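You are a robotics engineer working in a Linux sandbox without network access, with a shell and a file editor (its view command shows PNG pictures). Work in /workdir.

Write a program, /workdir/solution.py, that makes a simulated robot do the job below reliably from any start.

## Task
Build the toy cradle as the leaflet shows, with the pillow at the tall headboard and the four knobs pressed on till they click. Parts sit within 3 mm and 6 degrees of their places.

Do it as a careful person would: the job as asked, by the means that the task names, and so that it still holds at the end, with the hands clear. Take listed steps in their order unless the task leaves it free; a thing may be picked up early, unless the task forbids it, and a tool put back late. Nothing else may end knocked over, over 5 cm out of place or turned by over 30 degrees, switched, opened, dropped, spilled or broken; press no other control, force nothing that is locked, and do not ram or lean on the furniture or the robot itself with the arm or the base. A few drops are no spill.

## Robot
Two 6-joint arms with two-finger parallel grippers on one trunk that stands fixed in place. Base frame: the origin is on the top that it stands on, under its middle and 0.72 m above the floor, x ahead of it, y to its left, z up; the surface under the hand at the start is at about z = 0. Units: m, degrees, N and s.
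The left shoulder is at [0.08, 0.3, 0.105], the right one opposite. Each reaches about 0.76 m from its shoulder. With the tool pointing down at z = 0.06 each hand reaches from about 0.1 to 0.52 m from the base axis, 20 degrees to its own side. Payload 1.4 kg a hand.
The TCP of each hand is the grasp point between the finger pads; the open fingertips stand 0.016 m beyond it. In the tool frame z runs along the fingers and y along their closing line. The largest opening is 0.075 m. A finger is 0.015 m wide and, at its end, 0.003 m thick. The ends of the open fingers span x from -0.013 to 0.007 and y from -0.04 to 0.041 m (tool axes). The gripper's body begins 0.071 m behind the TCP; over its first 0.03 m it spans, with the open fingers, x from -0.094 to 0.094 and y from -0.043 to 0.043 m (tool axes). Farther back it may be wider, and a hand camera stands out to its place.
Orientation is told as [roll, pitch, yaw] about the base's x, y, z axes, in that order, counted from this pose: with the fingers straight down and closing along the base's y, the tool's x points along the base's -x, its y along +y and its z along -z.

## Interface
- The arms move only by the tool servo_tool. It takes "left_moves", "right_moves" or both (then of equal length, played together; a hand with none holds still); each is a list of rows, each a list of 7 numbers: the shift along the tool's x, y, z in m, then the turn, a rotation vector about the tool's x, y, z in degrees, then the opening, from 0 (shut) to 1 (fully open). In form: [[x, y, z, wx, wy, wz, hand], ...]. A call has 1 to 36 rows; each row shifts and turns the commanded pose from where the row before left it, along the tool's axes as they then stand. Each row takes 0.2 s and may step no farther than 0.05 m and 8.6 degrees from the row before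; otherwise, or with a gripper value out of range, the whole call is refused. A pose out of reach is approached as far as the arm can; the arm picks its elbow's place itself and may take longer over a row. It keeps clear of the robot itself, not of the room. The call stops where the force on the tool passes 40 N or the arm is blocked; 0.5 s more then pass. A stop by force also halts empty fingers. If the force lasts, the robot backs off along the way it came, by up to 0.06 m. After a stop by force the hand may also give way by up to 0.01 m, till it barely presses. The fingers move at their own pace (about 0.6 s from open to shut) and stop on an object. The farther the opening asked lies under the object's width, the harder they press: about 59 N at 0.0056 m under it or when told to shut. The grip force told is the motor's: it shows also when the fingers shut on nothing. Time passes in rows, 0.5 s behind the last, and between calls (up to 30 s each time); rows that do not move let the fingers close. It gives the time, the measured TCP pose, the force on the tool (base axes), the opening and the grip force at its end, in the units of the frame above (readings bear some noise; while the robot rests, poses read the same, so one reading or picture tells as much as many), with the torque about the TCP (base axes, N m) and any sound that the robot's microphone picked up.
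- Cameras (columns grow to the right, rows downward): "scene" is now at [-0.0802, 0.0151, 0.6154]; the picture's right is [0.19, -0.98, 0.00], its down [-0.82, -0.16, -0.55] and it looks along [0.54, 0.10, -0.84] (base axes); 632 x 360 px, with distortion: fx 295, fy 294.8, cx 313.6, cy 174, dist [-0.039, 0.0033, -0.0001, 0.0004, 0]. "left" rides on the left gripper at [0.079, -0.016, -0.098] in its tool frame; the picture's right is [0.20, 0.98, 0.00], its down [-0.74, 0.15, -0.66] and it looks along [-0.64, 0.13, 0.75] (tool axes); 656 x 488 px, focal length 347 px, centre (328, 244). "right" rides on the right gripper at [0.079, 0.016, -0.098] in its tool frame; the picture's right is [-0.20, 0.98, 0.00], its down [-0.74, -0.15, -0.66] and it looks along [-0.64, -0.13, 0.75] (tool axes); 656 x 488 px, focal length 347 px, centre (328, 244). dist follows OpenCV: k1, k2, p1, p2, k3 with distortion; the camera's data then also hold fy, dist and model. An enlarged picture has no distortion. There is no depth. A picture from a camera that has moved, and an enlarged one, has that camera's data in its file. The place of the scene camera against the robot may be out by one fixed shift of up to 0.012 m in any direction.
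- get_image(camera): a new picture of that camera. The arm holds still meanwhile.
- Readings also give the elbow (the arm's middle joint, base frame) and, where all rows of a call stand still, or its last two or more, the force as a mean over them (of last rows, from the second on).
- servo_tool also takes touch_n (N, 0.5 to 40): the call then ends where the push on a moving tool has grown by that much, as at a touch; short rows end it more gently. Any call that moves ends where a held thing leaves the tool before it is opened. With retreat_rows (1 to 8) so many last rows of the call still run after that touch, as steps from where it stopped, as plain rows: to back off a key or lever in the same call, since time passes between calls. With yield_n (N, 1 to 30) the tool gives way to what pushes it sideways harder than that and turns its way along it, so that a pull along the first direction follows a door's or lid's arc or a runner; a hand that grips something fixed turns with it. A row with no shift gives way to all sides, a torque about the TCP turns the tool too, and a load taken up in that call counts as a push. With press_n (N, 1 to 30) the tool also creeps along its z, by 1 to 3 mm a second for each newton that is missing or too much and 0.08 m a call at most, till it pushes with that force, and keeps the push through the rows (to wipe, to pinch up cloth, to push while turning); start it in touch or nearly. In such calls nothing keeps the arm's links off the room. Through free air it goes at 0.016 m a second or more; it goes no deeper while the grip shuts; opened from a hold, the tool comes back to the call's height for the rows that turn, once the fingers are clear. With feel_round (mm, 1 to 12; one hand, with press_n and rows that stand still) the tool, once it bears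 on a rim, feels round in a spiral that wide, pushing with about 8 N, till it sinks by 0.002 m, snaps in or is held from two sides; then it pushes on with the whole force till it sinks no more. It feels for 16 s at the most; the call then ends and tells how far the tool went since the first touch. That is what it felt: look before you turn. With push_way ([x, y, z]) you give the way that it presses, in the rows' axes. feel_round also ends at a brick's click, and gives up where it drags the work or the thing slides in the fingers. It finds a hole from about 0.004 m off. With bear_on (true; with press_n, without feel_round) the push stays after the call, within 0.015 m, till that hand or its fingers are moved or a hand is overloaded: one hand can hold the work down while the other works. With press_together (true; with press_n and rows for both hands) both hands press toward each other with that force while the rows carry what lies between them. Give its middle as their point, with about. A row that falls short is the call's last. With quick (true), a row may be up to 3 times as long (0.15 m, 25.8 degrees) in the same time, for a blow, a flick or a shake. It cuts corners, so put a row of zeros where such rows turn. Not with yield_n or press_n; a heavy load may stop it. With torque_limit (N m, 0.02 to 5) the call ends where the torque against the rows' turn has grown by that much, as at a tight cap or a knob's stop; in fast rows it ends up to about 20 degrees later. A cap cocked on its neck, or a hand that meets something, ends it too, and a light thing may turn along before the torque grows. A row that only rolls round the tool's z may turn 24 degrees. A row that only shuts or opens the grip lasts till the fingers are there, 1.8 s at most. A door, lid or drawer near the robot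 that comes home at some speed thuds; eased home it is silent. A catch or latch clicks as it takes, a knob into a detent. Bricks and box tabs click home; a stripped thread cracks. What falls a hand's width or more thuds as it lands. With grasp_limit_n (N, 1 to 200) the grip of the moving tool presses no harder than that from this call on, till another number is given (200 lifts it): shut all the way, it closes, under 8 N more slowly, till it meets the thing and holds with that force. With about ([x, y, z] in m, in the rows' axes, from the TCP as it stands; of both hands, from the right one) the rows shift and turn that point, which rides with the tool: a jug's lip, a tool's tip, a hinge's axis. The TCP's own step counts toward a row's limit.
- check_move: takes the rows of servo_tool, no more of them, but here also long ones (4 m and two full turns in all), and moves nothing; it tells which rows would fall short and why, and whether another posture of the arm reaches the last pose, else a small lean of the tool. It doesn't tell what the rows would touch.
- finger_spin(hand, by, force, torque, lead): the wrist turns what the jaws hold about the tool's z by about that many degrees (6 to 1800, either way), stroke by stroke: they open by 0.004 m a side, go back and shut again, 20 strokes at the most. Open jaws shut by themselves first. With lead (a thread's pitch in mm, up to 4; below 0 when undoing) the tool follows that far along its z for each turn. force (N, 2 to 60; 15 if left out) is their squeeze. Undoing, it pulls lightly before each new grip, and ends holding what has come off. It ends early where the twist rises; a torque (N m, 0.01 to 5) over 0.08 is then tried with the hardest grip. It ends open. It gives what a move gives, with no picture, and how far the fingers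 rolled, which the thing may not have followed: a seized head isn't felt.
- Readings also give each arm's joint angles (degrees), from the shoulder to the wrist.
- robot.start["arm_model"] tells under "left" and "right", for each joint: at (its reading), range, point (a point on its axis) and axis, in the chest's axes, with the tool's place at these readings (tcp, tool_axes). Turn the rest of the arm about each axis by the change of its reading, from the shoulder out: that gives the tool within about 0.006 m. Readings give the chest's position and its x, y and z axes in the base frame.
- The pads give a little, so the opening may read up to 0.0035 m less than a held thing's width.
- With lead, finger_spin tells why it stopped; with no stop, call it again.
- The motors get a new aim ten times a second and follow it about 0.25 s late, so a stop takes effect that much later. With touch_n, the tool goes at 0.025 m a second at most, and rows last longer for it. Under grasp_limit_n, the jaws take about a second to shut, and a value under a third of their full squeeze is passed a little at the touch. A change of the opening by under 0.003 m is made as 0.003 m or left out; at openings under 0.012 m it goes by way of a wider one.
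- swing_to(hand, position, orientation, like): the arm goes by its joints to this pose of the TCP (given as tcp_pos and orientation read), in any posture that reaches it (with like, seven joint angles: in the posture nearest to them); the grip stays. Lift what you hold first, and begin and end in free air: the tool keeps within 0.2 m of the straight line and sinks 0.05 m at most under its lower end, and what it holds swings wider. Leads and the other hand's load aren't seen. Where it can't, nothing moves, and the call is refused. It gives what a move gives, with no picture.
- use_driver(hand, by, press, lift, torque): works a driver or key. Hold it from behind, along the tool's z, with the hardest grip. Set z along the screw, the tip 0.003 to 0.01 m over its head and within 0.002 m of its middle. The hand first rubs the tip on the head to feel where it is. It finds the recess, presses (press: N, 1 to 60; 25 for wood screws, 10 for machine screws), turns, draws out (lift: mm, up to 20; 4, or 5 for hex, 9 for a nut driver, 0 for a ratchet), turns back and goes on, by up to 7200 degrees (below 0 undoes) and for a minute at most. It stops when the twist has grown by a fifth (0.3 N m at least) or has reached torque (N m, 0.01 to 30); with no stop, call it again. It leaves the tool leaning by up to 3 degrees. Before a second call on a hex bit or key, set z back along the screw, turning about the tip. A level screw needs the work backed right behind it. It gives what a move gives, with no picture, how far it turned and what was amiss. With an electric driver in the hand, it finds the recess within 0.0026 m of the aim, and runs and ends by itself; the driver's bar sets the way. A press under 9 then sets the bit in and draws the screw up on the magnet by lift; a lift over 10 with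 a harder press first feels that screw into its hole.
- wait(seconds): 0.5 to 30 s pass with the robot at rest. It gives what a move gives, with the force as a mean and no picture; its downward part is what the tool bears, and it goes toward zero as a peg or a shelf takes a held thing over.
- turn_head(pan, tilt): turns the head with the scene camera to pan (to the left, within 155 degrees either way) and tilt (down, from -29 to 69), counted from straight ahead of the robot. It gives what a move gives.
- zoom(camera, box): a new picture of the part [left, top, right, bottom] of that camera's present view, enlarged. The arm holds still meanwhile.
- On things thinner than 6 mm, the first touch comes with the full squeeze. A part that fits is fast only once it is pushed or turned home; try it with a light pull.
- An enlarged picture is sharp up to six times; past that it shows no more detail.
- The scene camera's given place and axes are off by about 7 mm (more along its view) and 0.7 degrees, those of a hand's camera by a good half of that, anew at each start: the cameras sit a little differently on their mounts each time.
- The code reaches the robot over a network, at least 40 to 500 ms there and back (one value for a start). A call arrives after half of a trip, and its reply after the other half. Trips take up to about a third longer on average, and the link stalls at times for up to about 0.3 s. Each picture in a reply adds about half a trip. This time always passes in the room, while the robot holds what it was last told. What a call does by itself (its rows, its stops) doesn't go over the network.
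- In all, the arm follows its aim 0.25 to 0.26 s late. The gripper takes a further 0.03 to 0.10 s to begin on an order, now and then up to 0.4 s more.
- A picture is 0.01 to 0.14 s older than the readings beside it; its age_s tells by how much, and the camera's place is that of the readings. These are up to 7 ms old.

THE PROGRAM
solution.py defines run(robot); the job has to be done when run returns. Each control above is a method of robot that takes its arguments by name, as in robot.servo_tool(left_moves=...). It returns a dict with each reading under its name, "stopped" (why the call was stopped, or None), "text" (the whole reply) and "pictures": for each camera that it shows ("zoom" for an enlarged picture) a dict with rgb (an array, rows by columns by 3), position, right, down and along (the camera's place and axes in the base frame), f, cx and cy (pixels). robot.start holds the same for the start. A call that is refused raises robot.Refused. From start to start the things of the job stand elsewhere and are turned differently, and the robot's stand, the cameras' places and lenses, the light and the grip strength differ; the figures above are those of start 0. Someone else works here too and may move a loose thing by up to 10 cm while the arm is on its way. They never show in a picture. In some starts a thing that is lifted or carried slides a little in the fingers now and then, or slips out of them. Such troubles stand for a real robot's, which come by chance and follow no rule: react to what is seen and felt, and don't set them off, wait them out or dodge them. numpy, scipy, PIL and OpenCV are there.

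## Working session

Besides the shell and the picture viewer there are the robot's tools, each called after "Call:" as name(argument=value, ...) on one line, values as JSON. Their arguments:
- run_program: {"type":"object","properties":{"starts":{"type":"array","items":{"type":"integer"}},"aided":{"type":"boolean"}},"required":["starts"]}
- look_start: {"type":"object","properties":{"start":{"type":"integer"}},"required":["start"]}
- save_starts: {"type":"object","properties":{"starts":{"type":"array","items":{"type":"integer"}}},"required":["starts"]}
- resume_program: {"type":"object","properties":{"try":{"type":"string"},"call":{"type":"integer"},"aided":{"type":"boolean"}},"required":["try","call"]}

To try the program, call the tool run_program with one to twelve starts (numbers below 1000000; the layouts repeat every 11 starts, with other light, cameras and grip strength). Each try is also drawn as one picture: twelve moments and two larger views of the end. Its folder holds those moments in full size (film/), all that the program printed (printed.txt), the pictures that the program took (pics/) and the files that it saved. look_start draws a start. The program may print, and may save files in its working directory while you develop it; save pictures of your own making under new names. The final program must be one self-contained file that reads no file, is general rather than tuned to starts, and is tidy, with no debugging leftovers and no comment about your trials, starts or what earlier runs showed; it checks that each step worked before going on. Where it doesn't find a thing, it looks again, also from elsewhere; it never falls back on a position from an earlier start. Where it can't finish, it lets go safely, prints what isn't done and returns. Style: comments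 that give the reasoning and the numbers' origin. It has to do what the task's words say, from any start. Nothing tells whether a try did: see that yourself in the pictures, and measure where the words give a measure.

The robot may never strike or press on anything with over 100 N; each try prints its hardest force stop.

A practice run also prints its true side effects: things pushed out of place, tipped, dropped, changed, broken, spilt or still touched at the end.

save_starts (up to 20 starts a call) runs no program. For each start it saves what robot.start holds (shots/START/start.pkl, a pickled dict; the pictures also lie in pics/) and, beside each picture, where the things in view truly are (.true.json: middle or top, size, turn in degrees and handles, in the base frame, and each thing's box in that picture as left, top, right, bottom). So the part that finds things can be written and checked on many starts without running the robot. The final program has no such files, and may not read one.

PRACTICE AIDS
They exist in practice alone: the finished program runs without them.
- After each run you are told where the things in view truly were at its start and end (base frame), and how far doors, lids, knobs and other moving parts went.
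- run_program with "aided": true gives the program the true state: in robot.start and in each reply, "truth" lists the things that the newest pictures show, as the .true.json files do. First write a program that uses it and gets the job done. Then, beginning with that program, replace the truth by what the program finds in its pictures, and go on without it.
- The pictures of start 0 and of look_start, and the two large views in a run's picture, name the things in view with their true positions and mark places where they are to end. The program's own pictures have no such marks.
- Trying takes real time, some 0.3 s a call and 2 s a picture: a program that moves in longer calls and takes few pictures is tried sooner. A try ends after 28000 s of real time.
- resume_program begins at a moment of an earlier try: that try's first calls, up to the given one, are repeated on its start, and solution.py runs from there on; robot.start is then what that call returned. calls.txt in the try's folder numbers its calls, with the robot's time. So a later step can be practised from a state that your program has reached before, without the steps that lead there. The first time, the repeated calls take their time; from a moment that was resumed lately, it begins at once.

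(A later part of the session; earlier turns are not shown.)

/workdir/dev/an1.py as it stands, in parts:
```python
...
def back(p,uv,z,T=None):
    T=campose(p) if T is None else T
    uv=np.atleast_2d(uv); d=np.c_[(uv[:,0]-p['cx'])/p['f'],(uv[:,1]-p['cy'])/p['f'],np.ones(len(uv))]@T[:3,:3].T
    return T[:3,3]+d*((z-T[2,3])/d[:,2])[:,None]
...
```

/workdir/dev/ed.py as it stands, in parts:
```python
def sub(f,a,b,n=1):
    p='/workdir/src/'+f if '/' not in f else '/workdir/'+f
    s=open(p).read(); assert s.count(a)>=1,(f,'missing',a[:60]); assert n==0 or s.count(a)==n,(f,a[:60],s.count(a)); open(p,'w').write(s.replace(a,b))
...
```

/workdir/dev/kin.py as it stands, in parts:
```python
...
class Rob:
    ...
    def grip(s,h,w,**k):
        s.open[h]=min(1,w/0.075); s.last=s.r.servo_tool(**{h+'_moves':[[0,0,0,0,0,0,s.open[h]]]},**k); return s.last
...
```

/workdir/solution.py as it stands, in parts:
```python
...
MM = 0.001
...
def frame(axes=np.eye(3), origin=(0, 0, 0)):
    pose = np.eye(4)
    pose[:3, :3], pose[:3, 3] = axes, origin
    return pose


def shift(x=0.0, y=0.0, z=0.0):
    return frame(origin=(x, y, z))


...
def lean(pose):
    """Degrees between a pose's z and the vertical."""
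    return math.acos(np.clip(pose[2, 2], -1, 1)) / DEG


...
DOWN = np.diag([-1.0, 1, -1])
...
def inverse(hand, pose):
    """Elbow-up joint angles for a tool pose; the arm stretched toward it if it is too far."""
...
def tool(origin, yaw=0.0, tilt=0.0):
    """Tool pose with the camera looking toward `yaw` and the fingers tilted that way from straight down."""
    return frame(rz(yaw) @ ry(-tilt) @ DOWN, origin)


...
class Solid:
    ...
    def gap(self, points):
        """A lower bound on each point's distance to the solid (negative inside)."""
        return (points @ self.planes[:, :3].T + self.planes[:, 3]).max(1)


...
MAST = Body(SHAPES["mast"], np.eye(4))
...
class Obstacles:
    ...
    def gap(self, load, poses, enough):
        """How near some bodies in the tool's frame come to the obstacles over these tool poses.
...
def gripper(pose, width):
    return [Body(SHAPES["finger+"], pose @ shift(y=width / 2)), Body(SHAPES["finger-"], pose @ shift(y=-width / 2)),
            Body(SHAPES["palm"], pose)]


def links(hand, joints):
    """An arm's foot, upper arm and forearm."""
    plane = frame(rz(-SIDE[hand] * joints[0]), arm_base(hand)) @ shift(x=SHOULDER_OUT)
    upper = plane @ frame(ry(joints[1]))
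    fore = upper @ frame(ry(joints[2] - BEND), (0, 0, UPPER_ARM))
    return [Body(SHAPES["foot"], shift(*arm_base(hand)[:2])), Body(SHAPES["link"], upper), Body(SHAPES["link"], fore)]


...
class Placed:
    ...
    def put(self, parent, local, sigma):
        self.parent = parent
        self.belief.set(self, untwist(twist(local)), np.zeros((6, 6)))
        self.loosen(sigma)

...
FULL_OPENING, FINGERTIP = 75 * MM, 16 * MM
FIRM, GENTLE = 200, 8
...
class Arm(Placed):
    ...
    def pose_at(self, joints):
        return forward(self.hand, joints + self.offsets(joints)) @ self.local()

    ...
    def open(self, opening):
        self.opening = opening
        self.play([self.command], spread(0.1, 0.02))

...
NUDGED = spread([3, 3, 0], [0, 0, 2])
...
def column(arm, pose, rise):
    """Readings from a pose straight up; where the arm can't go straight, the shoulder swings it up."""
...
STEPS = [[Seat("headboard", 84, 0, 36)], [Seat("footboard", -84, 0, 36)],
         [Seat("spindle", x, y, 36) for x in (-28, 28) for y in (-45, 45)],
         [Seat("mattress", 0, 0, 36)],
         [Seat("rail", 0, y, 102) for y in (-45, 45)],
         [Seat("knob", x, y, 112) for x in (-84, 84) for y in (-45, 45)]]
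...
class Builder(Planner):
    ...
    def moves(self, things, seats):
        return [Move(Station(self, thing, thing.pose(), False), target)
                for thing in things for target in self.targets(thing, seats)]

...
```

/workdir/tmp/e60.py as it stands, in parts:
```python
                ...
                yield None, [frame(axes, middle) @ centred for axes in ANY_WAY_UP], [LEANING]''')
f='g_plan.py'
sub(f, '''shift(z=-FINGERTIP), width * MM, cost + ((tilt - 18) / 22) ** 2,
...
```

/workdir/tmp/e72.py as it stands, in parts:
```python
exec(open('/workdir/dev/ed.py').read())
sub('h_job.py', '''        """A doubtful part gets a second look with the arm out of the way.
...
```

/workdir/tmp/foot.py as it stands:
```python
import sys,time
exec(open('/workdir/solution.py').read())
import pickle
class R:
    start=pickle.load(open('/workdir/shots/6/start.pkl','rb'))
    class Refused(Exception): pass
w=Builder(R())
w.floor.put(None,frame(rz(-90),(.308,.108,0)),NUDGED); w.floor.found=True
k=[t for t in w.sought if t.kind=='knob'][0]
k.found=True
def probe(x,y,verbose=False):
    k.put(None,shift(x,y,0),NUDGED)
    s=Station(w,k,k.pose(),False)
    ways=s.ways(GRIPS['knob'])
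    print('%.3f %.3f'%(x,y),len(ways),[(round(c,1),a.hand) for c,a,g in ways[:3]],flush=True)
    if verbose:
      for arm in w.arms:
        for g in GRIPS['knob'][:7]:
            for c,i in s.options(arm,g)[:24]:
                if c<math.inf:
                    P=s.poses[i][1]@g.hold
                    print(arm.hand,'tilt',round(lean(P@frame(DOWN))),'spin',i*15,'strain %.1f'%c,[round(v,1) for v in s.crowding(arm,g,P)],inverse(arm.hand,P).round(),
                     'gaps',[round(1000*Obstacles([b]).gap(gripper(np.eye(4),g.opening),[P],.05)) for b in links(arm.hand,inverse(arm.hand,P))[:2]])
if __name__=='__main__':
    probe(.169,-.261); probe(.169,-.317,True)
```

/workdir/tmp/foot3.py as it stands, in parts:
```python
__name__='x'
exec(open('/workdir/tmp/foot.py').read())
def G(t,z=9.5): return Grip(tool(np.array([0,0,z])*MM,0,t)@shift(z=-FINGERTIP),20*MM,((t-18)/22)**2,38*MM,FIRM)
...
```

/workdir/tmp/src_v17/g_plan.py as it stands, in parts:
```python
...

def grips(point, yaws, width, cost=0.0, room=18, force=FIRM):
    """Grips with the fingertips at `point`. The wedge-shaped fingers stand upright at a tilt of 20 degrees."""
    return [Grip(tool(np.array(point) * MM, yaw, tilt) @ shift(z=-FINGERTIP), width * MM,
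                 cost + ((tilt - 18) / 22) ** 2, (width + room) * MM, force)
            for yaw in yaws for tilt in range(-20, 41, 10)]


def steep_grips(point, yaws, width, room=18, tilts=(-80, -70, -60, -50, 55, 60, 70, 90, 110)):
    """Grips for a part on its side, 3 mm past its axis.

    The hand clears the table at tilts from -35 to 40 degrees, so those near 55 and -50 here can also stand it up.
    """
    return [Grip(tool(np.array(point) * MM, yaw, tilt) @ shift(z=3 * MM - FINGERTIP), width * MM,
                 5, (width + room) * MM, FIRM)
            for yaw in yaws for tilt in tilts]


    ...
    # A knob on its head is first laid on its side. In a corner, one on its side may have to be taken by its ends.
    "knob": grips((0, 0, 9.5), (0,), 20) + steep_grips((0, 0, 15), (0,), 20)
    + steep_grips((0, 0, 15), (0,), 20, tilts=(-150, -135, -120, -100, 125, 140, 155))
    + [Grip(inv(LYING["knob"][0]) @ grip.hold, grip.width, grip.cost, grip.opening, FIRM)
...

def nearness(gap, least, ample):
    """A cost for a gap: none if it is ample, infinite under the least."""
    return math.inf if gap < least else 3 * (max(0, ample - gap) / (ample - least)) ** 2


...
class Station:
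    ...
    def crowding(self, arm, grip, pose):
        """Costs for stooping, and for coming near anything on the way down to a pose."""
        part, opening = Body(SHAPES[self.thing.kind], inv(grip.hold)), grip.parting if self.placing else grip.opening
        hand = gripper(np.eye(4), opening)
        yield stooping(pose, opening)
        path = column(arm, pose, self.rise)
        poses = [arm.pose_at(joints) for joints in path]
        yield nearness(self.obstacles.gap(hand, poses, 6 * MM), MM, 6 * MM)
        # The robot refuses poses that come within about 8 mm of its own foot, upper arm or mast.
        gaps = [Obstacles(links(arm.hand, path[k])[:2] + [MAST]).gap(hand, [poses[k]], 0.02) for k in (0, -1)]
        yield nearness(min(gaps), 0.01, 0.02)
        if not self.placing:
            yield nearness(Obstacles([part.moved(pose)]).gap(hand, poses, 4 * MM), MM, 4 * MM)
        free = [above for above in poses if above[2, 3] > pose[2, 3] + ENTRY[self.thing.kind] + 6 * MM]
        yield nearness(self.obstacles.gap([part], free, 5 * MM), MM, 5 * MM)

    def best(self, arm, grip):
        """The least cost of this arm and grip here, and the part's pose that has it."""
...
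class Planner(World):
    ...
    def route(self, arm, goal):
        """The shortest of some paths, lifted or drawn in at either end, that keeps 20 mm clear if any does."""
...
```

```bash
cd /workdir && cp tmp/solution_v17.py solution.py && cat >> solution.py <<'EOF'


def run(robot):
    w = Builder(robot)
    arm = w.arms[1]
    out = open("probe.txt", "w")
    for x, y in ((.169, -.317), (.16, -.31)):
        for t in (-20, -30, -35, 0):
            for spin in (45, 60, 75, 90, 255, 270, 285, 300):
                P = tool(np.array([x, y, 9.5 * MM]), spin, t) @ shift(z=-FINGERTIP)
                path = column(arm, P, 0.075)
                hand = gripper(np.eye(4), 0.038)
                gaps = [round(1000 * Obstacles([b]).gap(hand, [arm.pose_at(path[j])], .05)) for j in (0, -1) for b in links(arm.hand, path[j])[:2]]
                arm.opening = 0.038
                cmds = [arm.command, path[-1], path[len(path) // 2], path[0]]
                rows = [row for a, b in zip(cmds, cmds[1:]) for row in arm.rows(a, b)]
                try:
                    r = robot.check_move(right_moves=rows[:36])["text"]
                except robot.Refused as e:
                    r = "REFUSED " + str(e)
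                print(x, y, t, spin, gaps, len(rows), r.replace("\n", " ")[:230], file=out, flush=True)
EOF
```

```text
(no output)
```

Call:
resume_program(try="069_start94", call=1)

```text
start 94: the program crashed; ended at 1 s after 0 calls; force stops 0; side effects: none; picture: runs/070_start94/film.png
truly, at the start (base frame, m): cradle floor middle [0.308, 0.108, 0.018], turned -90.0 degrees; headboard middle [0.311, 0.393, 0.054], turned -118.0 degrees; footboard middle [0.287, 0.349, 0.053], turned -118.0 degrees; spindle middle [0.237, 0.319, 0.048], turned -118.0 degrees; spindle middle [0.291, 0.291, 0.048], turned -118.0 degrees; spindle middle [0.216, 0.278, 0.048], turned -118.0 degrees; spindle middle [0.269, 0.25, 0.048], turned -118.0 degrees; cradle mattress middle [0.522, -0.249, 0.013], turned -92.0 degrees; cradle rail middle [0.432, 0.037, 0.005], turned 78.0 degrees; cradle rail middle [0.161, -0.013, 0.005], turned -113.0 degrees; cradle knob middle [0.234, -0.12, 0.012], turned -142.0 degrees; cradle knob middle [0.363, -0.12, 0.012], turned 3.0 degrees; cradle knob middle [0.35, -0.246, 0.012], turned -61.0 degrees; cradle knob middle [0.169, -0.261, 0.012], turned -28.0 degrees; peg holder middle [0.278, 0.33, 0.008], turned -118.0 degrees; soother middle [0.388, 0.49, 0.015], turned -90.0 degrees
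truly, at the end (base frame, m): cradle floor middle [0.308, 0.108, 0.018], turned -90.0 degrees; headboard middle [0.311, 0.393, 0.054], turned -118.0 degrees; footboard middle [0.287, 0.349, 0.053], turned -118.0 degrees; spindle middle [0.237, 0.319, 0.048], turned -118.0 degrees; spindle middle [0.291, 0.291, 0.048], turned -118.0 degrees; spindle middle [0.216, 0.278, 0.048], turned -118.0 degrees; spindle middle [0.269, 0.25, 0.048], turned -118.0 degrees; cradle mattress middle [0.522, -0.249, 0.013], turned -92.0 degrees; cradle rail middle [0.432, 0.037, 0.005], turned 78.0 degrees; cradle rail middle [0.161, -0.013, 0.005], turned -113.0 degrees; cradle knob middle [0.234, -0.12, 0.012], turned -142.0 degrees; cradle knob middle [0.363, -0.12, 0.012], turned 3.0 degrees; cradle knob middle [0.35, -0.246, 0.012], turned -61.0 degrees; cradle knob middle [0.169, -0.261, 0.012], turned -28.0 degrees; peg holder middle [0.278, 0.33, 0.008], turned -118.0 degrees; soother middle [0.388, 0.49, 0.015], turned -90.0 degrees
Traceback (most recent call last):
  File "solution.py", line 2265, in run
    w = Builder(robot)
  File "solution.py", line 1618, in __init__
    super().__init__(robot)
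    ~~~~~~~~~~~~~~~~^^^^^^^
  File "solution.py", line 1459, in __init__
    super().__init__(robot)
    ~~~~~~~~~~~~~~~~^^^^^^^
  File "solution.py", line 1029, in __init__
    self.arms = [Arm(robot, hand, self.belief) for hand in SIDE]
                 ~~~^^^^^^^^^^^^^^^^^^^^^^^^^^
  File "solution.py", line 857, in __init__
    self.camera = Camera(robot, hand, belief, self, camera_mount(hand), spread([3.5, 3.5, 3.5], 0.3))
                  ~~~~~~^^^^^^^^^^^^^^^^^^^^^^^^^^^^^^^^^^^^^^^^^^^^^^^^^^^^^^^^^^^^^^^^^^^^^^^^^^^^^
  File "solution.py", line 796, in __init__
    self.robot, self.name, self.lens = robot, name, robot.start["pictures"][name]
                                                    ~~~~~~~~~~~~~~~~~~~~~~~^^^^^^
KeyError: 'left'
```

```bash
cd /workdir && cp tmp/solution_v17.py solution.py; d=$(ls -dt runs/* | head -1); echo $d; cut -c1-200 $d/probe.txt
```

```text
runs/070_start94
cut: runs/070_start94/probe.txt: No such file or directory
```

```bash
cd /workdir && cp tmp/solution_v17.py solution.py && cat >> solution.py <<'EOF'


def run(robot):
    import types
    pics = {c: robot.get_image(camera=c)["pictures"][c] for c in ("scene", "left", "right")}
    start = dict(robot.wait(seconds=0.5)); start["pictures"] = pics
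    w = Builder(types.SimpleNamespace(start=start))
    arm = w.arms[1]
    out = open("probe.txt", "w")
    for x, y in ((.169, -.317), (.16, -.31)):
        for t in (-20, -30, -35, 0):
            for spin in (60, 75, 90, 255, 270, 285):
                P = tool(np.array([x, y, 9.5 * MM]), spin, t) @ shift(z=-FINGERTIP)
                path = column(arm, P, 0.075)
                hand = gripper(np.eye(4), 0.038)
                gaps = [round(1000 * Obstacles([b]).gap(hand, [arm.pose_at(path[j])], .05)) for j in (0, -1) for b in links(arm.hand, path[j])[:2]]
                arm.opening = 0.038
                cmds = [arm.command, path[-1], path[len(path) // 2], path[0]]
                rows = [row for a, b in zip(cmds, cmds[1:]) for row in arm.rows(a, b)]
                try:
                    r = robot.check_move(right_moves=rows[:36])["text"]
                except robot.Refused as e:
                    r = "REFUSED " + str(e)
                print(x, y, t, spin, gaps, len(rows), r.replace("\n", " ")[:230], file=out, flush=True)
EOF
```

```text
(no output)
```

Call:
resume_program(try="069_start94", call=1)

```text
start 94: the program ran to its end; ended at 12 s after 52 calls; force stops 0; side effects: none; picture: runs/071_start94/film.png
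truly, at the start (base frame, m): cradle floor middle [0.308, 0.108, 0.018], turned -90.0 degrees; headboard middle [0.311, 0.393, 0.054], turned -118.0 degrees; footboard middle [0.287, 0.349, 0.053], turned -118.0 degrees; spindle middle [0.237, 0.319, 0.048], turned -118.0 degrees; spindle middle [0.291, 0.291, 0.048], turned -118.0 degrees; spindle middle [0.216, 0.278, 0.048], turned -118.0 degrees; spindle middle [0.269, 0.25, 0.048], turned -118.0 degrees; cradle mattress middle [0.522, -0.249, 0.013], turned -92.0 degrees; cradle rail middle [0.432, 0.037, 0.005], turned 78.0 degrees; cradle rail middle [0.161, -0.013, 0.005], turned -113.0 degrees; cradle knob middle [0.234, -0.12, 0.012], turned -142.0 degrees; cradle knob middle [0.363, -0.12, 0.012], turned 3.0 degrees; cradle knob middle [0.35, -0.246, 0.012], turned -61.0 degrees; cradle knob middle [0.169, -0.261, 0.012], turned -28.0 degrees; peg holder middle [0.278, 0.33, 0.008], turned -118.0 degrees; soother middle [0.388, 0.49, 0.015], turned -90.0 degrees
truly, at the end (base frame, m): cradle floor middle [0.308, 0.108, 0.018], turned -90.0 degrees; headboard middle [0.311, 0.393, 0.054], turned -118.0 degrees; footboard middle [0.287, 0.349, 0.053], turned -118.0 degrees; spindle middle [0.237, 0.319, 0.048], turned -118.0 degrees; spindle middle [0.291, 0.291, 0.048], turned -118.0 degrees; spindle middle [0.216, 0.278, 0.048], turned -118.0 degrees; spindle middle [0.269, 0.25, 0.048], turned -118.0 degrees; cradle mattress middle [0.522, -0.249, 0.013], turned -92.0 degrees; cradle rail middle [0.432, 0.037, 0.005], turned 78.0 degrees; cradle rail middle [0.161, -0.013, 0.005], turned -113.0 degrees; cradle knob middle [0.234, -0.12, 0.012], turned -142.0 degrees; cradle knob middle [0.363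, -0.12, 0.012], turned 3.0 degrees; cradle knob middle [0.35, -0.246, 0.012], turned -61.0 degrees; cradle knob middle [0.169, -0.261, 0.012], turned -28.0 degrees; peg holder middle [0.278, 0.33, 0.008], turned -118.0 degrees; soother middle [0.388, 0.49, 0.015], turned -90.0 degrees
```

```bash
cd /workdir && cp tmp/solution_v17.py solution.py; d=$(ls -dt runs/* | head -1); echo $d; cut -c1-190 $d/probe.txt
```

```text
runs/071_start94
0.169 -0.317 -20 60 [7, 4, 24, 16] 13 every row is in reach
0.169 -0.317 -20 75 [6, 0, 23, 13] 15 right hand would fall short: row 13, 14, 15 (row 13: the arm would meet the robot's body; short by 0.019 m and 0.0 degrees; no clear posture reaches the
0.169 -0.317 -20 90 [-1, -13, 14, 6] 17 right hand would fall short: row 14, 15, 16, 17 (row 14: the arm would meet the robot's body; short by 0.005 m and 2.0 degrees; no clear posture reach
0.169 -0.317 -20 255 [-8, -11, 13, 7] 19 right hand would fall short: row 17, 18, 19 (row 17: the arm would meet the robot's body; short by 0.024 m and 0.0 degrees; no clear posture reaches 
0.169 -0.317 -20 270 [-1, 3, 20, 13] 17 right hand would fall short: row 15, 16, 17 (row 15: the arm would meet the robot's body; short by 0.019 m and 0.0 degrees; no clear posture reaches t
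0.169 -0.317 -20 285 [11, 2, 24, 13] 15 every row is in reach
0.169 -0.317 -30 60 [14, 0, 27, 8] 13 every row is in reach
0.169 -0.317 -30 75 [10, 7, 23, 12] 15 right hand would fall short: row 14, 15 (row 14: the arm would meet the robot's body; short by 0.024 m and 0.0 degrees; another posture of the arm reac
0.169 -0.317 -30 90 [-1, -8, 13, 2] 17 right hand would fall short: row 14, 15, 16, 17 (row 14: the arm would meet the robot's body; short by 0.008 m and 4.0 degrees; no clear posture reache
0.169 -0.317 -30 255 [-8, -5, 11, 5] 19 right hand would fall short: row 17, 18, 19 (row 17: the arm would meet the robot's body; short by 0.026 m and 0.0 degrees; no clear posture reaches t
0.169 -0.317 -30 270 [7, 7, 20, 12] 17 right hand would fall short: row 16, 17 (row 16: the arm would meet the robot's body; short by 0.024 m and 0.0 degrees; another posture of the arm reac
0.169 -0.317 -30 285 [17, -1, 25, 5] 15 every row is in reach
0.169 -0.317 -35 60 [18, -2, 28, 4] 14 every row is in reach
0.169 -0.317 -35 75 [11, 4, 23, 12] 15 right hand would fall short: row 14 (row 14: the arm would meet the robot's body; short by 0.003 m and 0.0 degrees; another posture of the arm reaches 
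0.169 -0.317 -35 90 [-1, -3, 13, 1] 17 right hand would fall short: row 14, 15, 16, 17 (row 14: the arm would meet the robot's body; short by 0.01 m and 5.0 degrees; no clear posture reaches
0.169 -0.317 -35 255 [-5, 0, 11, 4] 19 right hand would fall short: row 16, 17, 18, 19 (row 16: the arm would meet the robot's body; short by 0.004 m and 3.0 degrees; no clear posture reache
0.169 -0.317 -35 270 [12, 4, 20, 12] 17 every row is in reach
0.169 -0.317 -35 285 [18, -4, 26, 1] 15 every row is in reach
0.169 -0.317 0 60 [2, -6, 19, 15] 12 right hand would fall short: row 10, 11, 12 (row 10: the arm would meet the robot's body; short by 0.024 m and 0.0 degrees; no clear posture reaches the 
0.169 -0.317 0 75 [-1, -12, 20, 10] 14 right hand would fall short: row 12, 13, 14 (row 12: the arm would meet the robot's body; short by 0.025 m and 0.0 degrees; no clear posture reaches th
0.169 -0.317 0 90 [-1, -6, 22, 12] 16 right hand would fall short: row 13, 14, 15, 16 (row 13: the arm would meet the robot's body; short by 0.004 m and 2.0 degrees; no clear posture reaches
0.169 -0.317 0 255 [-8, -8, 15, 12] 18 right hand would fall short: row 15, 16, 17, 18 (row 15: the arm would meet the robot's body; short by 0.006 m and 3.0 degrees; no clear posture reache
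0.169 -0.317 0 270 [-1, -11, 22, 11] 16 right hand would fall short: row 13, 14, 15, 16 (row 13: the arm would meet the robot's body; short by 0.003 m and 1.0 degrees; no clear posture reach
0.169 -0.317 0 285 [-1, -5, 20, 12] 14 right hand would fall short: row 12, 13, 14 (row 12: the arm would meet the robot's body; short by 0.022 m and 0.0 degrees; no clear posture reaches th
0.16 -0.31 -20 60 [2, -6, 19, 6] 13 every row is in reach
0.16 -0.31 -20 75 [-3, -4, 17, 7] 15 right hand would fall short: row 12, 13, 14, 15 (row 12: the arm would meet the robot's body; short by 0.007 m and 2.0 degrees; no clear posture reaches 
0.16 -0.31 -20 90 [-10, -19, 10, 1] 17 right hand would fall short: row 14, 15, 16, 17 (row 14: the arm would meet the robot's body; short by 0.013 m and 5.0 degrees; no clear posture reache
0.16 -0.31 -20 255 [-17, -21, 3, -1] 19 right hand would fall short: row 16, 17, 18, 19 (row 16: the arm would meet the robot's body; short by 0.012 m and 7.0 degrees; no clear posture reach
0.16 -0.31 -20 270 [-10, -7, 13, 5] 17 right hand would fall short: row 14, 15, 16, 17 (row 14: the arm would meet the robot's body; short by 0.01 m and 4.0 degrees; no clear posture reaches
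0.16 -0.31 -20 285 [1, -3, 17, 8] 15 right hand would fall short: row 12, 14 (row 12: the arm would meet the robot's body; short by 0.006 m and 2.0 degrees; another posture of the arm reache
0.16 -0.31 -30 60 [10, -9, 21, -2] 13 every row is in reach
0.16 -0.31 -30 75 [1, -1, 17, 7] 15 right hand would fall short: row 12, 13, 14, 15 (row 12: the arm would meet the robot's body; short by 0.005 m and 2.0 degrees; no clear posture reaches t
0.16 -0.31 -30 90 [-10, -10, 7, -1] 17 right hand would fall short: row 14, 15, 16, 17 (row 14: the arm would meet the robot's body; short by 0.014 m and 6.0 degrees; no clear posture reache
0.16 -0.31 -30 255 [-18, -14, 2, -4] 19 right hand would fall short: row 16, 17, 18, 19 (row 16: the arm would meet the robot's body; short by 0.011 m and 7.0 degrees; no clear posture reach
0.16 -0.31 -30 270 [-4, 0, 12, 4] 17 right hand would fall short: row 14, 15, 16, 17 (row 14: the arm would meet the robot's body; short by 0.008 m and 3.0 degrees; no clear posture reaches 
0.16 -0.31 -30 285 [9, -7, 18, 1] 15 right hand would fall short: row 12 (row 12: the arm would meet the robot's body; short by 0.003 m and 1.0 degrees; another posture of the arm reaches th
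0.16 -0.31 -35 60 [13, -11, 21, -5] 14 every row is in reach
0.16 -0.31 -35 75 [3, -4, 17, 5] 15 right hand would fall short: row 12 (row 12: the arm would meet the robot's body; short by 0.005 m and 2.0 degrees; another posture of the arm reaches the
0.16 -0.31 -35 90 [-10, -4, 6, -1] 17 right hand would fall short: row 14, 15, 16, 17 (row 14: the arm would meet the robot's body; short by 0.014 m and 7.0 degrees; no clear posture reaches
0.16 -0.31 -35 255 [-17, -9, 1, -5] 19 right hand would fall short: row 15, 16, 17, 18, 19 (row 15: the arm would meet the robot's body; short by 0.003 m and 2.0 degrees; no clear posture re
0.16 -0.31 -35 270 [0, -3, 12, 6] 17 right hand would fall short: row 14, 15, 16, 17 (row 14: the arm would meet the robot's body; short by 0.007 m and 3.0 degrees; no clear posture reaches 
0.16 -0.31 -35 285 [11, -9, 18, -3] 15 every row is in reach
0.16 -0.31 0 60 [-7, -13, 13, 7] 12 right hand would fall short: row 9, 10, 11, 12 (row 9: the arm would meet the robot's body; short by 0.012 m and 3.0 degrees; no clear posture reaches the
0.16 -0.31 0 75 [-10, -20, 13, 2] 14 right hand would fall short: row 11, 12, 13, 14 (row 11: the arm would meet the robot's body; short by 0.014 m and 4.0 degrees; no clear posture reaches 
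0.16 -0.31 0 90 [-10, -14, 15, 3] 16 right hand would fall short: row 13, 14, 15, 16 (row 13: the arm would meet the robot's body; short by 0.013 m and 5.0 degrees; no clear posture reaches 
0.16 -0.31 0 255 [-18, -14, 8, 3] 18 right hand would fall short: row 15, 16, 17, 18 (row 15: the arm would meet the robot's body; short by 0.016 m and 7.0 degrees; no clear posture reaches 
0.16 -0.31 0 270 [-10, -21, 15, 2] 16 right hand would fall short: row 13, 14, 15, 16 (row 13: the arm would meet the robot's body; short by 0.016 m and 6.0 degrees; no clear posture reaches
0.16 -0.31 0 285 [-10, -15, 13, 5] 14 right hand would fall short: row 11, 12, 13, 14 (row 11: the arm would meet the robot's body; short by 0.012 m and 4.0 degrees; no clear posture reaches
```

```bash
cd /workdir && cat > tmp/e73.py <<'EOF'
exec(open('/workdir/dev/ed.py').read())
sub('g_plan.py','''def grips(point, yaws, width, cost=0.0, room=18, force=FIRM):''','''def grips(point, yaws, width, cost=0.0, room=18, force=FIRM, tilts=range(-20, 41, 10)):''')
sub('g_plan.py','''            for yaw in yaws for tilt in range(-20, 41, 10)]''','''            for yaw in yaws for tilt in tilts]''')
sub('g_plan.py','''    "knob": grips((0, 0, 9.5), (0,), 20) + steep_grips((0, 0, 15), (0,), 20)
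''','''    # Next to the arm's own foot, the hand has to lean far back.
    "knob": grips((0, 0, 9.5), (0,), 20, tilts=range(-30, 41, 10)) + steep_grips((0, 0, 15), (0,), 20)
''')
sub('g_plan.py','''def nearness(gap, least, ample):
    """A cost for a gap: none if it is ample, infinite under the least."""
    return math.inf if gap < least else 3 * (max(0, ample - gap) / (ample - least)) ** 2
''','''def nearness(gap, least, ample, grace=0.0):
    """A cost for a gap: none if it is ample, infinite under the least, or under that less some grace."""
    return math.inf if gap < least - grace else 3 * (max(0, ample - gap) / (ample - least)) ** 2
''')
sub('g_plan.py','''        # The robot refuses poses that come within about 8 mm of its own foot, upper arm or mast.
        gaps = [Obstacles(links(arm.hand, path[k])[:2] + [MAST]).gap(hand, [poses[k]], 0.02) for k in (0, -1)]
        yield nearness(min(gaps), 0.01, 0.02)
''','''        # The robot keeps its hand about 10 mm off its own foot and mast. The box that stands for its slimmer
        # upper arm has room to spare, which is used where nothing else will do.
        ends = [(poses[k], *links(arm.hand, path[k])[:2]) for k in (0, -1)]
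        yield max(nearness(Obstacles(bodies).gap(hand, [end], 0.02), 0.01, 0.02, grace)
                  for end, foot, upper_arm in ends for bodies, grace in (([foot, MAST], 0), ([upper_arm], 0.014)))
''')
EOF
python3 tmp/e73.py && python3 build.py && awk 'length>120' solution.py | wc -l && diff tmp/solution_v17.py solution.py | grep -c '^[<>]' && cat > tmp/foot4.py <<'EOF'
__name__='x'
exec(open('/workdir/tmp/foot.py').read())
for p in ((.169,-.317),(.165,-.30),(.16,-.33),(.169,.317),(.169,-.261),(.3,-.2)):
    probe(*p)
k.put(None,shift(.169,-.317,0),NUDGED)
for m in w.moves([k],STEPS[-1]):
    print(round(m.cost,1), m.cost<1e9 and (m.arm.hand, round(lean(m.grip.hold@frame(DOWN))), inverse(m.arm.hand,m.source.best(m.arm,m.grip)[1]@m.grip.hold).round()))
s=m.source; P=s.best(m.arm,m.grip)[1]@m.grip.hold; m.arm.opening=m.grip.opening
print([j.round() for j in w.route(m.arm,column(m.arm,P,s.rise)[-1])])
EOF
python3 tmp/foot4.py && cp solution.py tmp/solution_v18.py && rm -rf tmp/src_v18 && cp -r src tmp/src_v18
```

```text
2264 lines
0
21
0.169 -0.317 2 [(np.float64(12.9), 'right'), (np.float64(17.7), 'right')]
0.165 -0.300 0 []
0.160 -0.330 0 []
0.169 0.317 2 [(np.float64(12.9), 'left'), (np.float64(17.7), 'left')]
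0.169 -0.261 4 [(np.float64(4.3), 'left'), (np.float64(7.0), 'right'), (np.float64(8.6), 'right')]
0.300 -0.200 12 [(np.float64(0.0), 'right'), (np.float64(0.1), 'right'), (np.float64(0.4), 'right')]
inf False
inf False
15.2 ('right', 20, array([-41.,  -8., 143.,  62.,  79.,  33.]))
15.9 ('right', 20, array([-41.,  -8., 143.,  62.,  79.,  33.]))
[array([-41., -15., 130.,  82.,  79.,  33.])]
```

Call:
run_program(starts=[95,96,97,98])

```text
start 95: the program ran to its end; ended at 1759 s after 789 calls; force stops 0; side effects: none; picture: runs/072_start95/film.png
truly, at the start (base frame, m): cradle floor middle [0.287, -0.144, 0.018], turned 137.0 degrees; headboard middle [0.258, 0.171, 0.054], turned -87.0 degrees; footboard middle [0.261, 0.122, 0.053], turned -87.0 degrees; spindle middle [0.234, 0.07, 0.048], turned -87.0 degrees; spindle middle [0.294, 0.073, 0.048], turned -87.0 degrees; spindle middle [0.237, 0.024, 0.048], turned -87.0 degrees; spindle middle [0.297, 0.027, 0.048], turned -87.0 degrees; cradle mattress middle [0.495, -0.482, 0.013], turned -172.0 degrees; cradle rail middle [0.233, -0.375, 0.005], turned -102.0 degrees; cradle rail middle [0.319, -0.396, 0.005], turned -89.0 degrees; cradle knob middle [0.378, -0.304, 0.012], turned 34.0 degrees; cradle knob middle [0.4, -0.378, 0.012], turned 128.0 degrees; cradle knob middle [0.149, -0.445, 0.012], turned -116.0 degrees; cradle knob middle [0.245, -0.554, 0.012], turned 78.0 degrees; voice drum middle [0.438, 0.285, 0.025], turned -90.0 degrees; steel weight middle [0.438, 0.33, 0.025], turned -90.0 degrees
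truly, at the end (base frame, m): cradle floor middle [0.287, -0.144, 0.018], turned 136.0 degrees; headboard middle [0.226, -0.087, 0.074], turned 136.0 degrees; footboard middle [0.348, -0.202, 0.073], turned -44.0 degrees; spindle middle [0.338, -0.131, 0.068], turned -117.0 degrees; spindle middle [0.297, -0.093, 0.068], turned -104.0 degrees; spindle middle [0.276, -0.197, 0.068], turned -104.0 degrees; spindle middle [0.236, -0.158, 0.068], turned -103.0 degrees; cradle mattress middle [0.288, -0.145, 0.049], turned -44.0 degrees; cradle rail middle [0.256, -0.177, 0.107], turned -44.0 degrees; cradle rail middle [0.318, -0.112, 0.107], turned -44.0 degrees; cradle knob middle [0.379, -0.17, 0.124], turned 65.0 degrees; cradle knob middle [0.317, -0.235, 0.124], turned 161.0 degrees; cradle knob middle [0.194, -0.119, 0.124], turned 66.0 degrees; cradle knob middle [0.257, -0.054, 0.124], turned -178.0 degrees; doll head middle [0.278, 0.725, 0.03], turned -90.0 degrees; right doll arm middle [0.371, 0.73, 0.009], turned -90.0 degrees
The cradle is built.

start 96: the program ran to its end; ended at 1760 s after 771 calls; force stops 0; side effects: none; picture: runs/072_start96/film.png
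truly, at the start (base frame, m): cradle floor middle [0.34, 0.11, 0.018], turned 92.0 degrees; headboard middle [0.335, 0.409, 0.054], turned -86.0 degrees; footboard middle [0.339, 0.359, 0.053], turned -86.0 degrees; spindle middle [0.312, 0.307, 0.048], turned -86.0 degrees; spindle middle [0.372, 0.311, 0.048], turned -86.0 degrees; spindle middle [0.315, 0.261, 0.048], turned -86.0 degrees; spindle middle [0.375, 0.265, 0.048], turned -86.0 degrees; cradle mattress middle [0.407, -0.217, 0.013], turned 118.0 degrees; cradle rail middle [0.116, 0.15, 0.005], turned 76.0 degrees; cradle rail middle [0.109, -0.07, 0.005], turned -83.0 degrees; cradle knob middle [0.171, -0.059, 0.012], turned 35.0 degrees; cradle knob middle [0.227, -0.192, 0.012], turned 55.0 degrees; cradle knob middle [0.295, -0.304, 0.012], turned 11.0 degrees; cradle knob middle [0.449, -0.331, 0.012], turned 127.0 degrees; peg holder middle [0.34, 0.338, 0.008], turned -86.0 degrees; soother middle [0.388, 0.49, 0.015], turned -90.0 degrees
truly, at the end (base frame, m): cradle floor middle [0.339, 0.11, 0.018], turned 92.0 degrees; headboard middle [0.336, 0.194, 0.074], turned -87.0 degrees; footboard middle [0.343, 0.026, 0.073], turned -88.0 degrees; spindle middle [0.295, 0.081, 0.068], turned -133.0 degrees; spindle middle [0.386, 0.084, 0.068], turned -118.0 degrees; spindle middle [0.384, 0.14, 0.068], turned -103.0 degrees; spindle middle [0.293, 0.137, 0.068], turned -118.0 degrees; cradle mattress middle [0.339, 0.11, 0.049], turned -88.0 degrees; cradle rail middle [0.295, 0.108, 0.107], turned 92.0 degrees; cradle rail middle [0.384, 0.112, 0.107], turned -88.0 degrees; cradle knob middle [0.381, 0.196, 0.124], turned 96.0 degrees; cradle knob middle [0.291, 0.192, 0.124], turned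 100.0 degrees; cradle knob middle [0.388, 0.028, 0.124], turned 59.0 degrees; cradle knob middle [0.298, 0.025, 0.124], turned 176.0 degrees; right doll leg middle [0.22, 0.555, 0.016], turned -90.0 degrees; left doll leg middle [0.296, 0.555, 0.016], turned -90.0 degrees
The cradle is built.

start 97: the program ran to its end; ended at 1998 s after 769 calls; force stops 0; side effects: none; picture: runs/072_start97/film.png
truly, at the start (base frame, m): cradle floor middle [0.334, 0.077, 0.018], turned 171.0 degrees; headboard middle [0.305, 0.368, 0.054], turned -86.0 degrees; footboard middle [0.308, 0.318, 0.053], turned -86.0 degrees; spindle middle [0.281, 0.266, 0.048], turned -86.0 degrees; spindle middle [0.341, 0.27, 0.048], turned -86.0 degrees; spindle middle [0.285, 0.22, 0.048], turned -86.0 degrees; spindle middle [0.344, 0.224, 0.048], turned -86.0 degrees; cradle mattress middle [0.602, -0.307, 0.013], turned -98.0 degrees; cradle rail middle [0.203, -0.214, 0.005], turned 72.0 degrees; cradle rail middle [0.368, -0.158, 0.005], turned -90.0 degrees; cradle knob middle [0.422, -0.211, 0.012], turned -32.0 degrees; cradle knob middle [0.513, -0.22, 0.012], turned 172.0 degrees; cradle knob middle [0.331, -0.364, 0.012], turned 137.0 degrees; cradle knob middle [0.399, -0.312, 0.012], turned 42.0 degrees; peg holder middle [0.309, 0.297, 0.008], turned -86.0 degrees; soother middle [0.438, 0.44, 0.015], turned -90.0 degrees
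truly, at the end (base frame, m): cradle floor middle [0.334, 0.077, 0.018], turned 171.0 degrees; headboard middle [0.251, 0.089, 0.074], turned 171.0 degrees; footboard middle [0.417, 0.064, 0.073], turned 171.0 degrees; spindle middle [0.299, 0.036, 0.068], turned -128.0 degrees; spindle middle [0.368, 0.117, 0.068], turned -114.0 degrees; spindle middle [0.313, 0.125, 0.068], turned -114.0 degrees; spindle middle [0.355, 0.028, 0.068], turned -128.0 degrees; cradle mattress middle [0.335, 0.076, 0.049], turned -9.0 degrees; cradle rail middle [0.34, 0.121, 0.107], turned 171.0 degrees; cradle rail middle [0.327, 0.032, 0.107], turned -9.0 degrees; cradle knob middle [0.41, 0.02, 0.124], turned 6.0 degrees; cradle knob middle [0.244, 0.045, 0.124], turned -151.0 degrees; cradle knob middle [0.424, 0.109, 0.124], turned -158.0 degrees; cradle knob middle [0.258, 0.134, 0.124], turned 107.0 degrees; right doll leg middle [0.27, 0.505, 0.016], turned -90.0 degrees; left doll leg middle [0.346, 0.505, 0.016], turned -90.0 degrees
The cradle is built.

start 98: the program ran to its end; ended at 1667 s after 840 calls; force stops 0; side effects: kit right leg was pushed out of place; cradle rail0 is still touched; picture: runs/072_start98/film.png
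truly, at the start (base frame, m): cradle floor middle [0.201, 0.088, 0.018], turned -14.0 degrees; footboard middle [0.246, 0.376, 0.053], turned -68.0 degrees; spindle middle [0.237, 0.318, 0.048], turned -68.0 degrees; spindle middle [0.293, 0.341, 0.048], turned -68.0 degrees; spindle middle [0.255, 0.275, 0.048], turned -68.0 degrees; spindle middle [0.31, 0.298, 0.048], turned -68.0 degrees; cradle mattress middle [0.426, -0.136, 0.013], turned 94.0 degrees; cradle rail middle [0.228, -0.149, 0.005], turned -16.0 degrees; cradle rail middle [0.216, -0.061, 0.005], turned -16.0 degrees; cradle knob middle [0.421, 0.003, 0.012], turned -118.0 degrees; cradle knob middle [0.234, -0.219, 0.012], turned 11.0 degrees; cradle knob middle [0.458, -0.276, 0.012], turned -149.0 degrees; cradle knob middle [0.302, -0.326, 0.012], turned -142.0 degrees; peg holder middle [0.254, 0.356, 0.008], turned -68.0 degrees; soother middle [0.388, 0.49, 0.015], turned -90.0 degrees; parts holder middle [0.388, 0.555, 0.006], turned -90.0 degrees
truly, at the end (base frame, m): cradle floor middle [0.249, 0.267, 0.018], turned -54.0 degrees; headboard middle [0.2, 0.335, 0.074], turned 126.0 degrees; footboard middle [0.321, 0.191, 0.053], turned 147.0 degrees; spindle middle [0.196, 0.263, 0.068], turned -129.0 degrees; spindle middle [0.302, 0.271, 0.068], turned -160.0 degrees; spindle middle [0.229, 0.218, 0.068], turned -129.0 degrees; spindle middle [0.268, 0.309, 0.07], turned -160.0 degrees; cradle mattress middle [0.25, 0.267, 0.049], turned -55.0 degrees; cradle rail middle [0.177, 0.556, 0.136], turned 73.0 degrees; cradle rail middle [0.249, 0.196, 0.053], turned 27.0 degrees; cradle knob middle [0.421, 0.003, 0.012], turned -118.0 degrees; cradle knob middle [0.234, -0.219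, 0.012], turned 11.0 degrees; cradle knob middle [0.458, -0.276, 0.012], turned -149.0 degrees; cradle knob middle [0.302, -0.326, 0.012], turned -142.0 degrees; peg holder middle [0.218, 0.452, 0.008], turned -59.0 degrees; left doll leg middle [0.296, 0.555, 0.016], turned -90.0 degrees
Not done: rail not fitted, knob not fitted, knob not fitted, knob not fitted, knob not fitted; the cradle's floor isn't to be seen
```

```bash
cd /workdir; ls runs/072_start98/film runs/072_start98; ls runs/072_start98/pics | grep png | tr '\n' ' ' | cut -c1-3000; awk '$1>440' runs/072_start98/calls.txt | awk '{printf "%s:%s:%s ", $1,$2,substr($4,1,1)}' | cut -c1-6000
```

```text
runs/072_start98:
calls.txt
film
film.png
pics
printed.txt
solution.py

runs/072_start98/film:
00_0s.png
01_46s.png
02_95s.png
03_161s.png
04_239s.png
05_391s.png
06_547s.png
07_826s.png
08_968s.png
09_1204s.png
10_1409s.png
11_1667s.png
000_left.png 000_right.png 000_scene.png 002_scene.png 003_left.png 005_right.png 011_zoom.png 012_zoom.png 013_zoom.png 014_zoom.png 015_zoom.png 017_zoom.png 018_zoom.png 019_zoom.png 020_zoom.png 021_zoom.png 024_zoom.png 025_left.png 026_left.png 034_left.png 040_left.png 043_left.png 050_left.png 051_zoom.png 054_zoom.png 055_left.png 056_left.png 057_zoom.png 064_left.png 065_zoom.png 068_left.png 069_zoom.png 081_left.png 082_zoom.png 084_zoom.png 085_left.png 086_left.png 092_left.png 098_left.png 100_left.png 107_left.png 108_zoom.png 111_zoom.png 112_left.png 113_left.png 114_zoom.png 119_left.png 120_zoom.png 123_left.png 124_zoom.png 134_left.png 135_zoom.png 137_zoom.png 138_left.png 139_left.png 144_left.png 149_left.png 151_left.png 157_left.png 158_zoom.png 160_zoom.png 161_left.png 162_left.png 163_zoom.png 168_left.png 169_zoom.png 172_left.png 173_zoom.png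 175_left.png 176_zoom.png 178_left.png 179_zoom.png 182_left.png 183_zoom.png 191_left.png 192_zoom.png 195_zoom.png 196_left.png 197_left.png 201_left.png 206_left.png 213_left.png 214_zoom.png 216_zoom.png 217_left.png 218_left.png 219_zoom.png 224_left.png 225_zoom.png 227_left.png 228_zoom.png 236_left.png 237_zoom.png 240_zoom.png 241_left.png 242_left.png 246_left.png 251_left.png 253_left.png 260_left.png 261_zoom.png 263_zoom.png 264_left.png 265_left.png 266_zoom.png 270_left.png 271_zoom.png 274_left.png 275_zoom.png 277_left.png 278_zoom.png 287_left.png 288_zoom.png 290_zoom.png 291_left.png 292_left.png 297_left.png 301_left.png 304_left.png 308_left.png 309_zoom.png 311_zoom.png 312_left.png 313_left.png 314_zoom.png 319_left.png 320_zoom.png 322_left.png 323_zoom.png 332_left.png 333_zoom.png 335_zoom.png 338_zoom.png 339_right.png 340_right.png 344_right.png 348_right.png 355_right.png 356_zoom.png 358_zoom.png 359_right.png 360_right.png 361_zoom.png 363_right.png 364_zoom.png 368_right.png 369_zoom.png 372_right.png 373_zoom.png 375_right.png 376_zoom.png 378_right.png 379_zoom.png 381_right.png 382_zoom.png 389_right.png 390_zoom.png 392_zoom.png 397_zoom.png 398_left.png 399_left.png 403_left.png 414_left.png 415_zoom.png 417_zoom.png 419_zoom.png 420_left.png 421_left.png 426_left.png 431_left.png 438_left.png 439_zoom.png 441_zoom.png 442_left.png 443_left.png 444_zoom.png 448_left.png 449_zoom.png 451_left.png 452_zoom.png 463_left.png 464_zoom.png 466_zoom.png 469_zoom.png 470_left.png 471_left.png 475_left.png 480_left.png 482_left.png 493_zoom.png 494_zoom.png 497_zoom.png 498_left.png 499_left.png 504_left.png 508_left.png 510_left.png 517_left.png 518_zoom.png 520_zoom.png 521_left.png 522_left.png 523_zoom.png 528_left.png 529_zoom.png 531_left.png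 532_zoom.png 534_left.png 535_zoom.png 537_left.png 538_zoom.png 549_left.png 550_zoom.png 552_zoom.png 556_zoom.png 557_left.png 558_left.png 563_left.png 567_left.png 572_left.png 573_zoom.png 575_zoom.png 576_left.png 577_left.png 578_zoom.png 579_left.png 582_left.png 583_zoom.png 588_zoom.png 589_z
441:1120.0:z 442:1128.4:s 443:1130.6:s 444:1130.7:z 445:1131.0:g 446:1131.3:g 447:1138.0:s 448:1142.7:s 449:1149.3:s 450:1149.5:g 451:1156.3:s 452:1157.7:s 453:1164.4:s 454:1164.5:g 455:1171.3:s 456:1171.5:g 457:1172.8:s 458:1174.1:s 459:1175.3:s 460:1176.5:s 461:1178.2:s 462:1183.7:s 463:1183.8:g 464:1184.1:z 465:1186.5:s 466:1186.6:z 467:1186.9:g 468:1187.2:g 469:1187.7:z 470:1194.5:s 471:1197.1:s 472:1203.8:s 473:1203.9:g 474:1204.3:z 475:1211.1:s 476:1211.2:g 477:1211.6:z 478:1218.4:s 479:1218.5:g 480:1218.9:z 481:1225.7:s 482:1225.9:g 483:1226.2:z 484:1227.6:s 485:1228.8:s 486:1230.7:s 487:1232.5:s 488:1234.4:s 489:1236.2:s 490:1238.1:s 491:1239.1:s 492:1240.2:s 493:1243.6:s 494:1243.7:g 495:1244.1:z 496:1251.7:s 497:1251.8:z 498:1253.1:s 499:1254.1:s 500:1263.6:s 501:1263.7:z 502:1264.0:g 503:1264.3:g 504:1271.2:s 505:1273.6:s 506:1280.3:s 507:1280.4:g 508:1287.2:s 509:1289.1:s 510:1295.7:s 511:1295.9:g 512:1297.3:s 513:1298.5:s 514:1300.2:s 515:1303.8:s 516:1304.0:g 517:1304.3:z 518:1305.5:s 519:1305.6:z 520:1306.0:g 521:1306.6:g 522:1307.3:z 523:1307.8:g 524:1315.0:s 525:1316.4:s 526:1316.5:g 527:1317.2:z 528:1318.6:s 529:1320.0:s 530:1321.1:s 531:1325.9:s 532:1326.1:z 533:1328.4:z 534:1328.9:z 535:1329.3:z 536:1329.7:z 537:1330.2:z 538:1330.6:z 539:1333.5:s 540:1333.7:z 541:1336.0:z 542:1336.5:z 543:1336.9:z 544:1337.3:z 545:1337.7:z 546:1338.2:z 547:1338.5:g 548:1343.7:s 549:1345.3:s 550:1345.5:z 551:1348.0:z 552:1348.4:z 553:1348.8:z 554:1349.2:z 555:1349.7:z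 556:1350.1:z 557:1350.5:g 558:1353.1:z 559:1353.6:z 560:1354.1:z 561:1354.6:z 562:1355.1:z 563:1355.6:z 564:1357.6:s 565:1362.0:s 566:1362.2:z 567:1364.7:z 568:1365.1:z 569:1365.5:z 570:1366.0:z 571:1366.4:z 572:1366.8:z 573:1367.2:g 574:1369.7:z 575:1370.2:z 576:1370.7:z 577:1371.2:z 578:1371.6:z 579:1372.1:z 580:1376.9:s 581:1379.4:s 582:1379.5:z 583:1382.0:z 584:1382.5:z 585:1382.9:z 586:1383.3:z 587:1383.7:z 588:1384.2:z 589:1384.6:g 590:1387.1:z 591:1387.7:z 592:1388.2:z 593:1388.6:z 594:1389.1:z 595:1389.6:z 596:1392.4:s 597:1398.5:s 598:1398.6:z 599:1401.1:z 600:1401.5:z 601:1401.9:z 602:1402.3:z 603:1402.7:z 604:1403.2:z 605:1403.6:g 606:1406.4:z 607:1406.9:z 608:1407.4:z 609:1408.0:z 610:1408.5:z 611:1409.0:z 612:1415.5:s 613:1419.7:s 614:1419.8:z 615:1422.5:z 616:1422.9:z 617:1423.3:z 618:1423.8:z 619:1424.2:z 620:1424.7:z 621:1425.1:g 622:1427.8:z 623:1428.4:z 624:1428.9:z 625:1429.4:z 626:1429.9:z 627:1430.4:z 628:1431.8:s 629:1432.9:s 630:1437.0:s 631:1437.1:z 632:1439.7:z 633:1440.2:z 634:1440.6:z 635:1441.1:z 636:1441.6:z 637:1442.0:z 638:1445.0:s 639:1445.1:z 640:1447.7:z 641:1448.2:z 642:1448.6:z 643:1449.1:z 644:1449.5:z 645:1450.0:z 646:1450.5:g 647:1455.6:s 648:1457.2:s 649:1457.4:z 650:1460.0:z 651:1460.5:z 652:1460.9:z 653:1461.4:z 654:1461.8:z 655:1462.3:z 656:1462.7:g 657:1465.4:z 658:1466.0:z 659:1466.5:z 660:1467.0:z 661:1467.5:z 662:1468.0:z 663:1470.1:s 664:1474.6:s 665:1474.7:z 666:1477.3:z 667:1477.8:z 668:1478.3:z 669:1478.7:z 670:1479.2:z 671:1479.6:z 672:1480.0:g 673:1482.7:z 674:1483.2:z 675:1483.7:z 676:1484.2:z 677:1484.8:z 678:1485.3:z 679:1490.2:s 680:1492.7:s 681:1492.8:z 682:1495.3:z 683:1495.8:z 684:1496.2:z 685:1496.6:z 686:1497.1:z 687:1497.5:z 688:1498.0:g 689:1500.6:z 690:1501.2:z 691:1501.7:z 692:1502.2:z 693:1502.8:z 694:1503.3:z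 695:1506.2:s 696:1512.2:s 697:1512.4:z 698:1515.0:z 699:1515.4:z 700:1515.8:z 701:1516.3:z 702:1516.7:z 703:1517.2:z 704:1517.6:g 705:1520.3:z 706:1520.9:z 707:1521.4:z 708:1521.9:z 709:1522.4:z 710:1522.9:z 711:1529.5:s 712:1533.6:s 713:1533.8:z 714:1536.4:z 715:1536.8:z 716:1537.3:z 717:1537.7:z 718:1538.1:z 719:1538.6:z 720:1539.1:g 721:1541.6:z 722:1542.1:z 723:1542.7:z 724:1543.2:z 725:1543.7:z 726:1544.2:z 727:1545.6:s 728:1546.6:s 729:1550.7:s 730:1550.9:z 731:1553.5:z 732:1553.9:z 733:1554.3:z 734:1554.8:z 735:1555.2:z 736:1555.6:z 737:1558.5:s 738:1558.7:z 739:1561.1:z 740:1561.5:z 741:1561.8:z 742:1562.2:z 743:1562.6:z 744:1563.0:z 745:1563.4:g 746:1568.2:s 747:1569.8:s 748:1570.0:z 749:1572.2:z 750:1572.6:z 751:1573.0:z 752:1573.4:z 753:1573.8:z 754:1574.2:z 755:1574.6:g 756:1577.0:z 757:1577.5:z 758:1578.1:z 759:1578.5:z 760:1579.0:z 761:1579.5:z 762:1581.5:s 763:1586.0:s 764:1586.2:z 765:1588.7:z 766:1589.1:z 767:1589.5:z 768:1589.9:z 769:1590.4:z 770:1590.8:z 771:1591.2:g 772:1593.5:z 773:1594.0:z 774:1594.4:z 775:1594.9:z 776:1595.4:z 777:1595.9:z 778:1600.7:s 779:1603.2:s 780:1603.3:z 781:1605.6:z 782:1606.0:z 783:1606.4:z 784:1606.8:z 785:1607.2:z 786:1607.6:z 787:1608.0:g 788:1610.3:z 789:1610.8:z 790:1611.3:z 791:1611.8:z 792:1612.2:z 793:1612.7:z 794:1615.5:s 795:1621.6:s 796:1621.8:z 797:1624.0:z 798:1624.5:z 799:1624.8:z 800:1625.2:z 801:1625.6:z 802:1626.0:z 803:1626.4:g 804:1628.7:z 805:1629.2:z 806:1629.6:z 807:1630.1:z 808:1630.6:z 809:1631.0:z 810:1637.7:s 811:1641.7:s 812:1641.9:z 813:1644.1:z 814:1644.5:z 815:1645.0:z 816:1645.4:z 817:1645.8:z 818:1646.2:z 819:1646.6:g 820:1648.9:z 821:1649.3:z 822:1649.8:z 823:1650.3:z 824:1650.7:z 825:1651.2:z 826:1652.5:s 827:1653.6:s 828:1657.7:s 829:1657.8:z 830:1658.9:s 831:1660.0:s 832:1660.1:z 833:1661.2:s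 834:1662.3:s 835:1662.4:z 836:1663.5:s 837:1664.6:s 838:1664.7:z 839:1665.9:s 840:1666.9:s 
```

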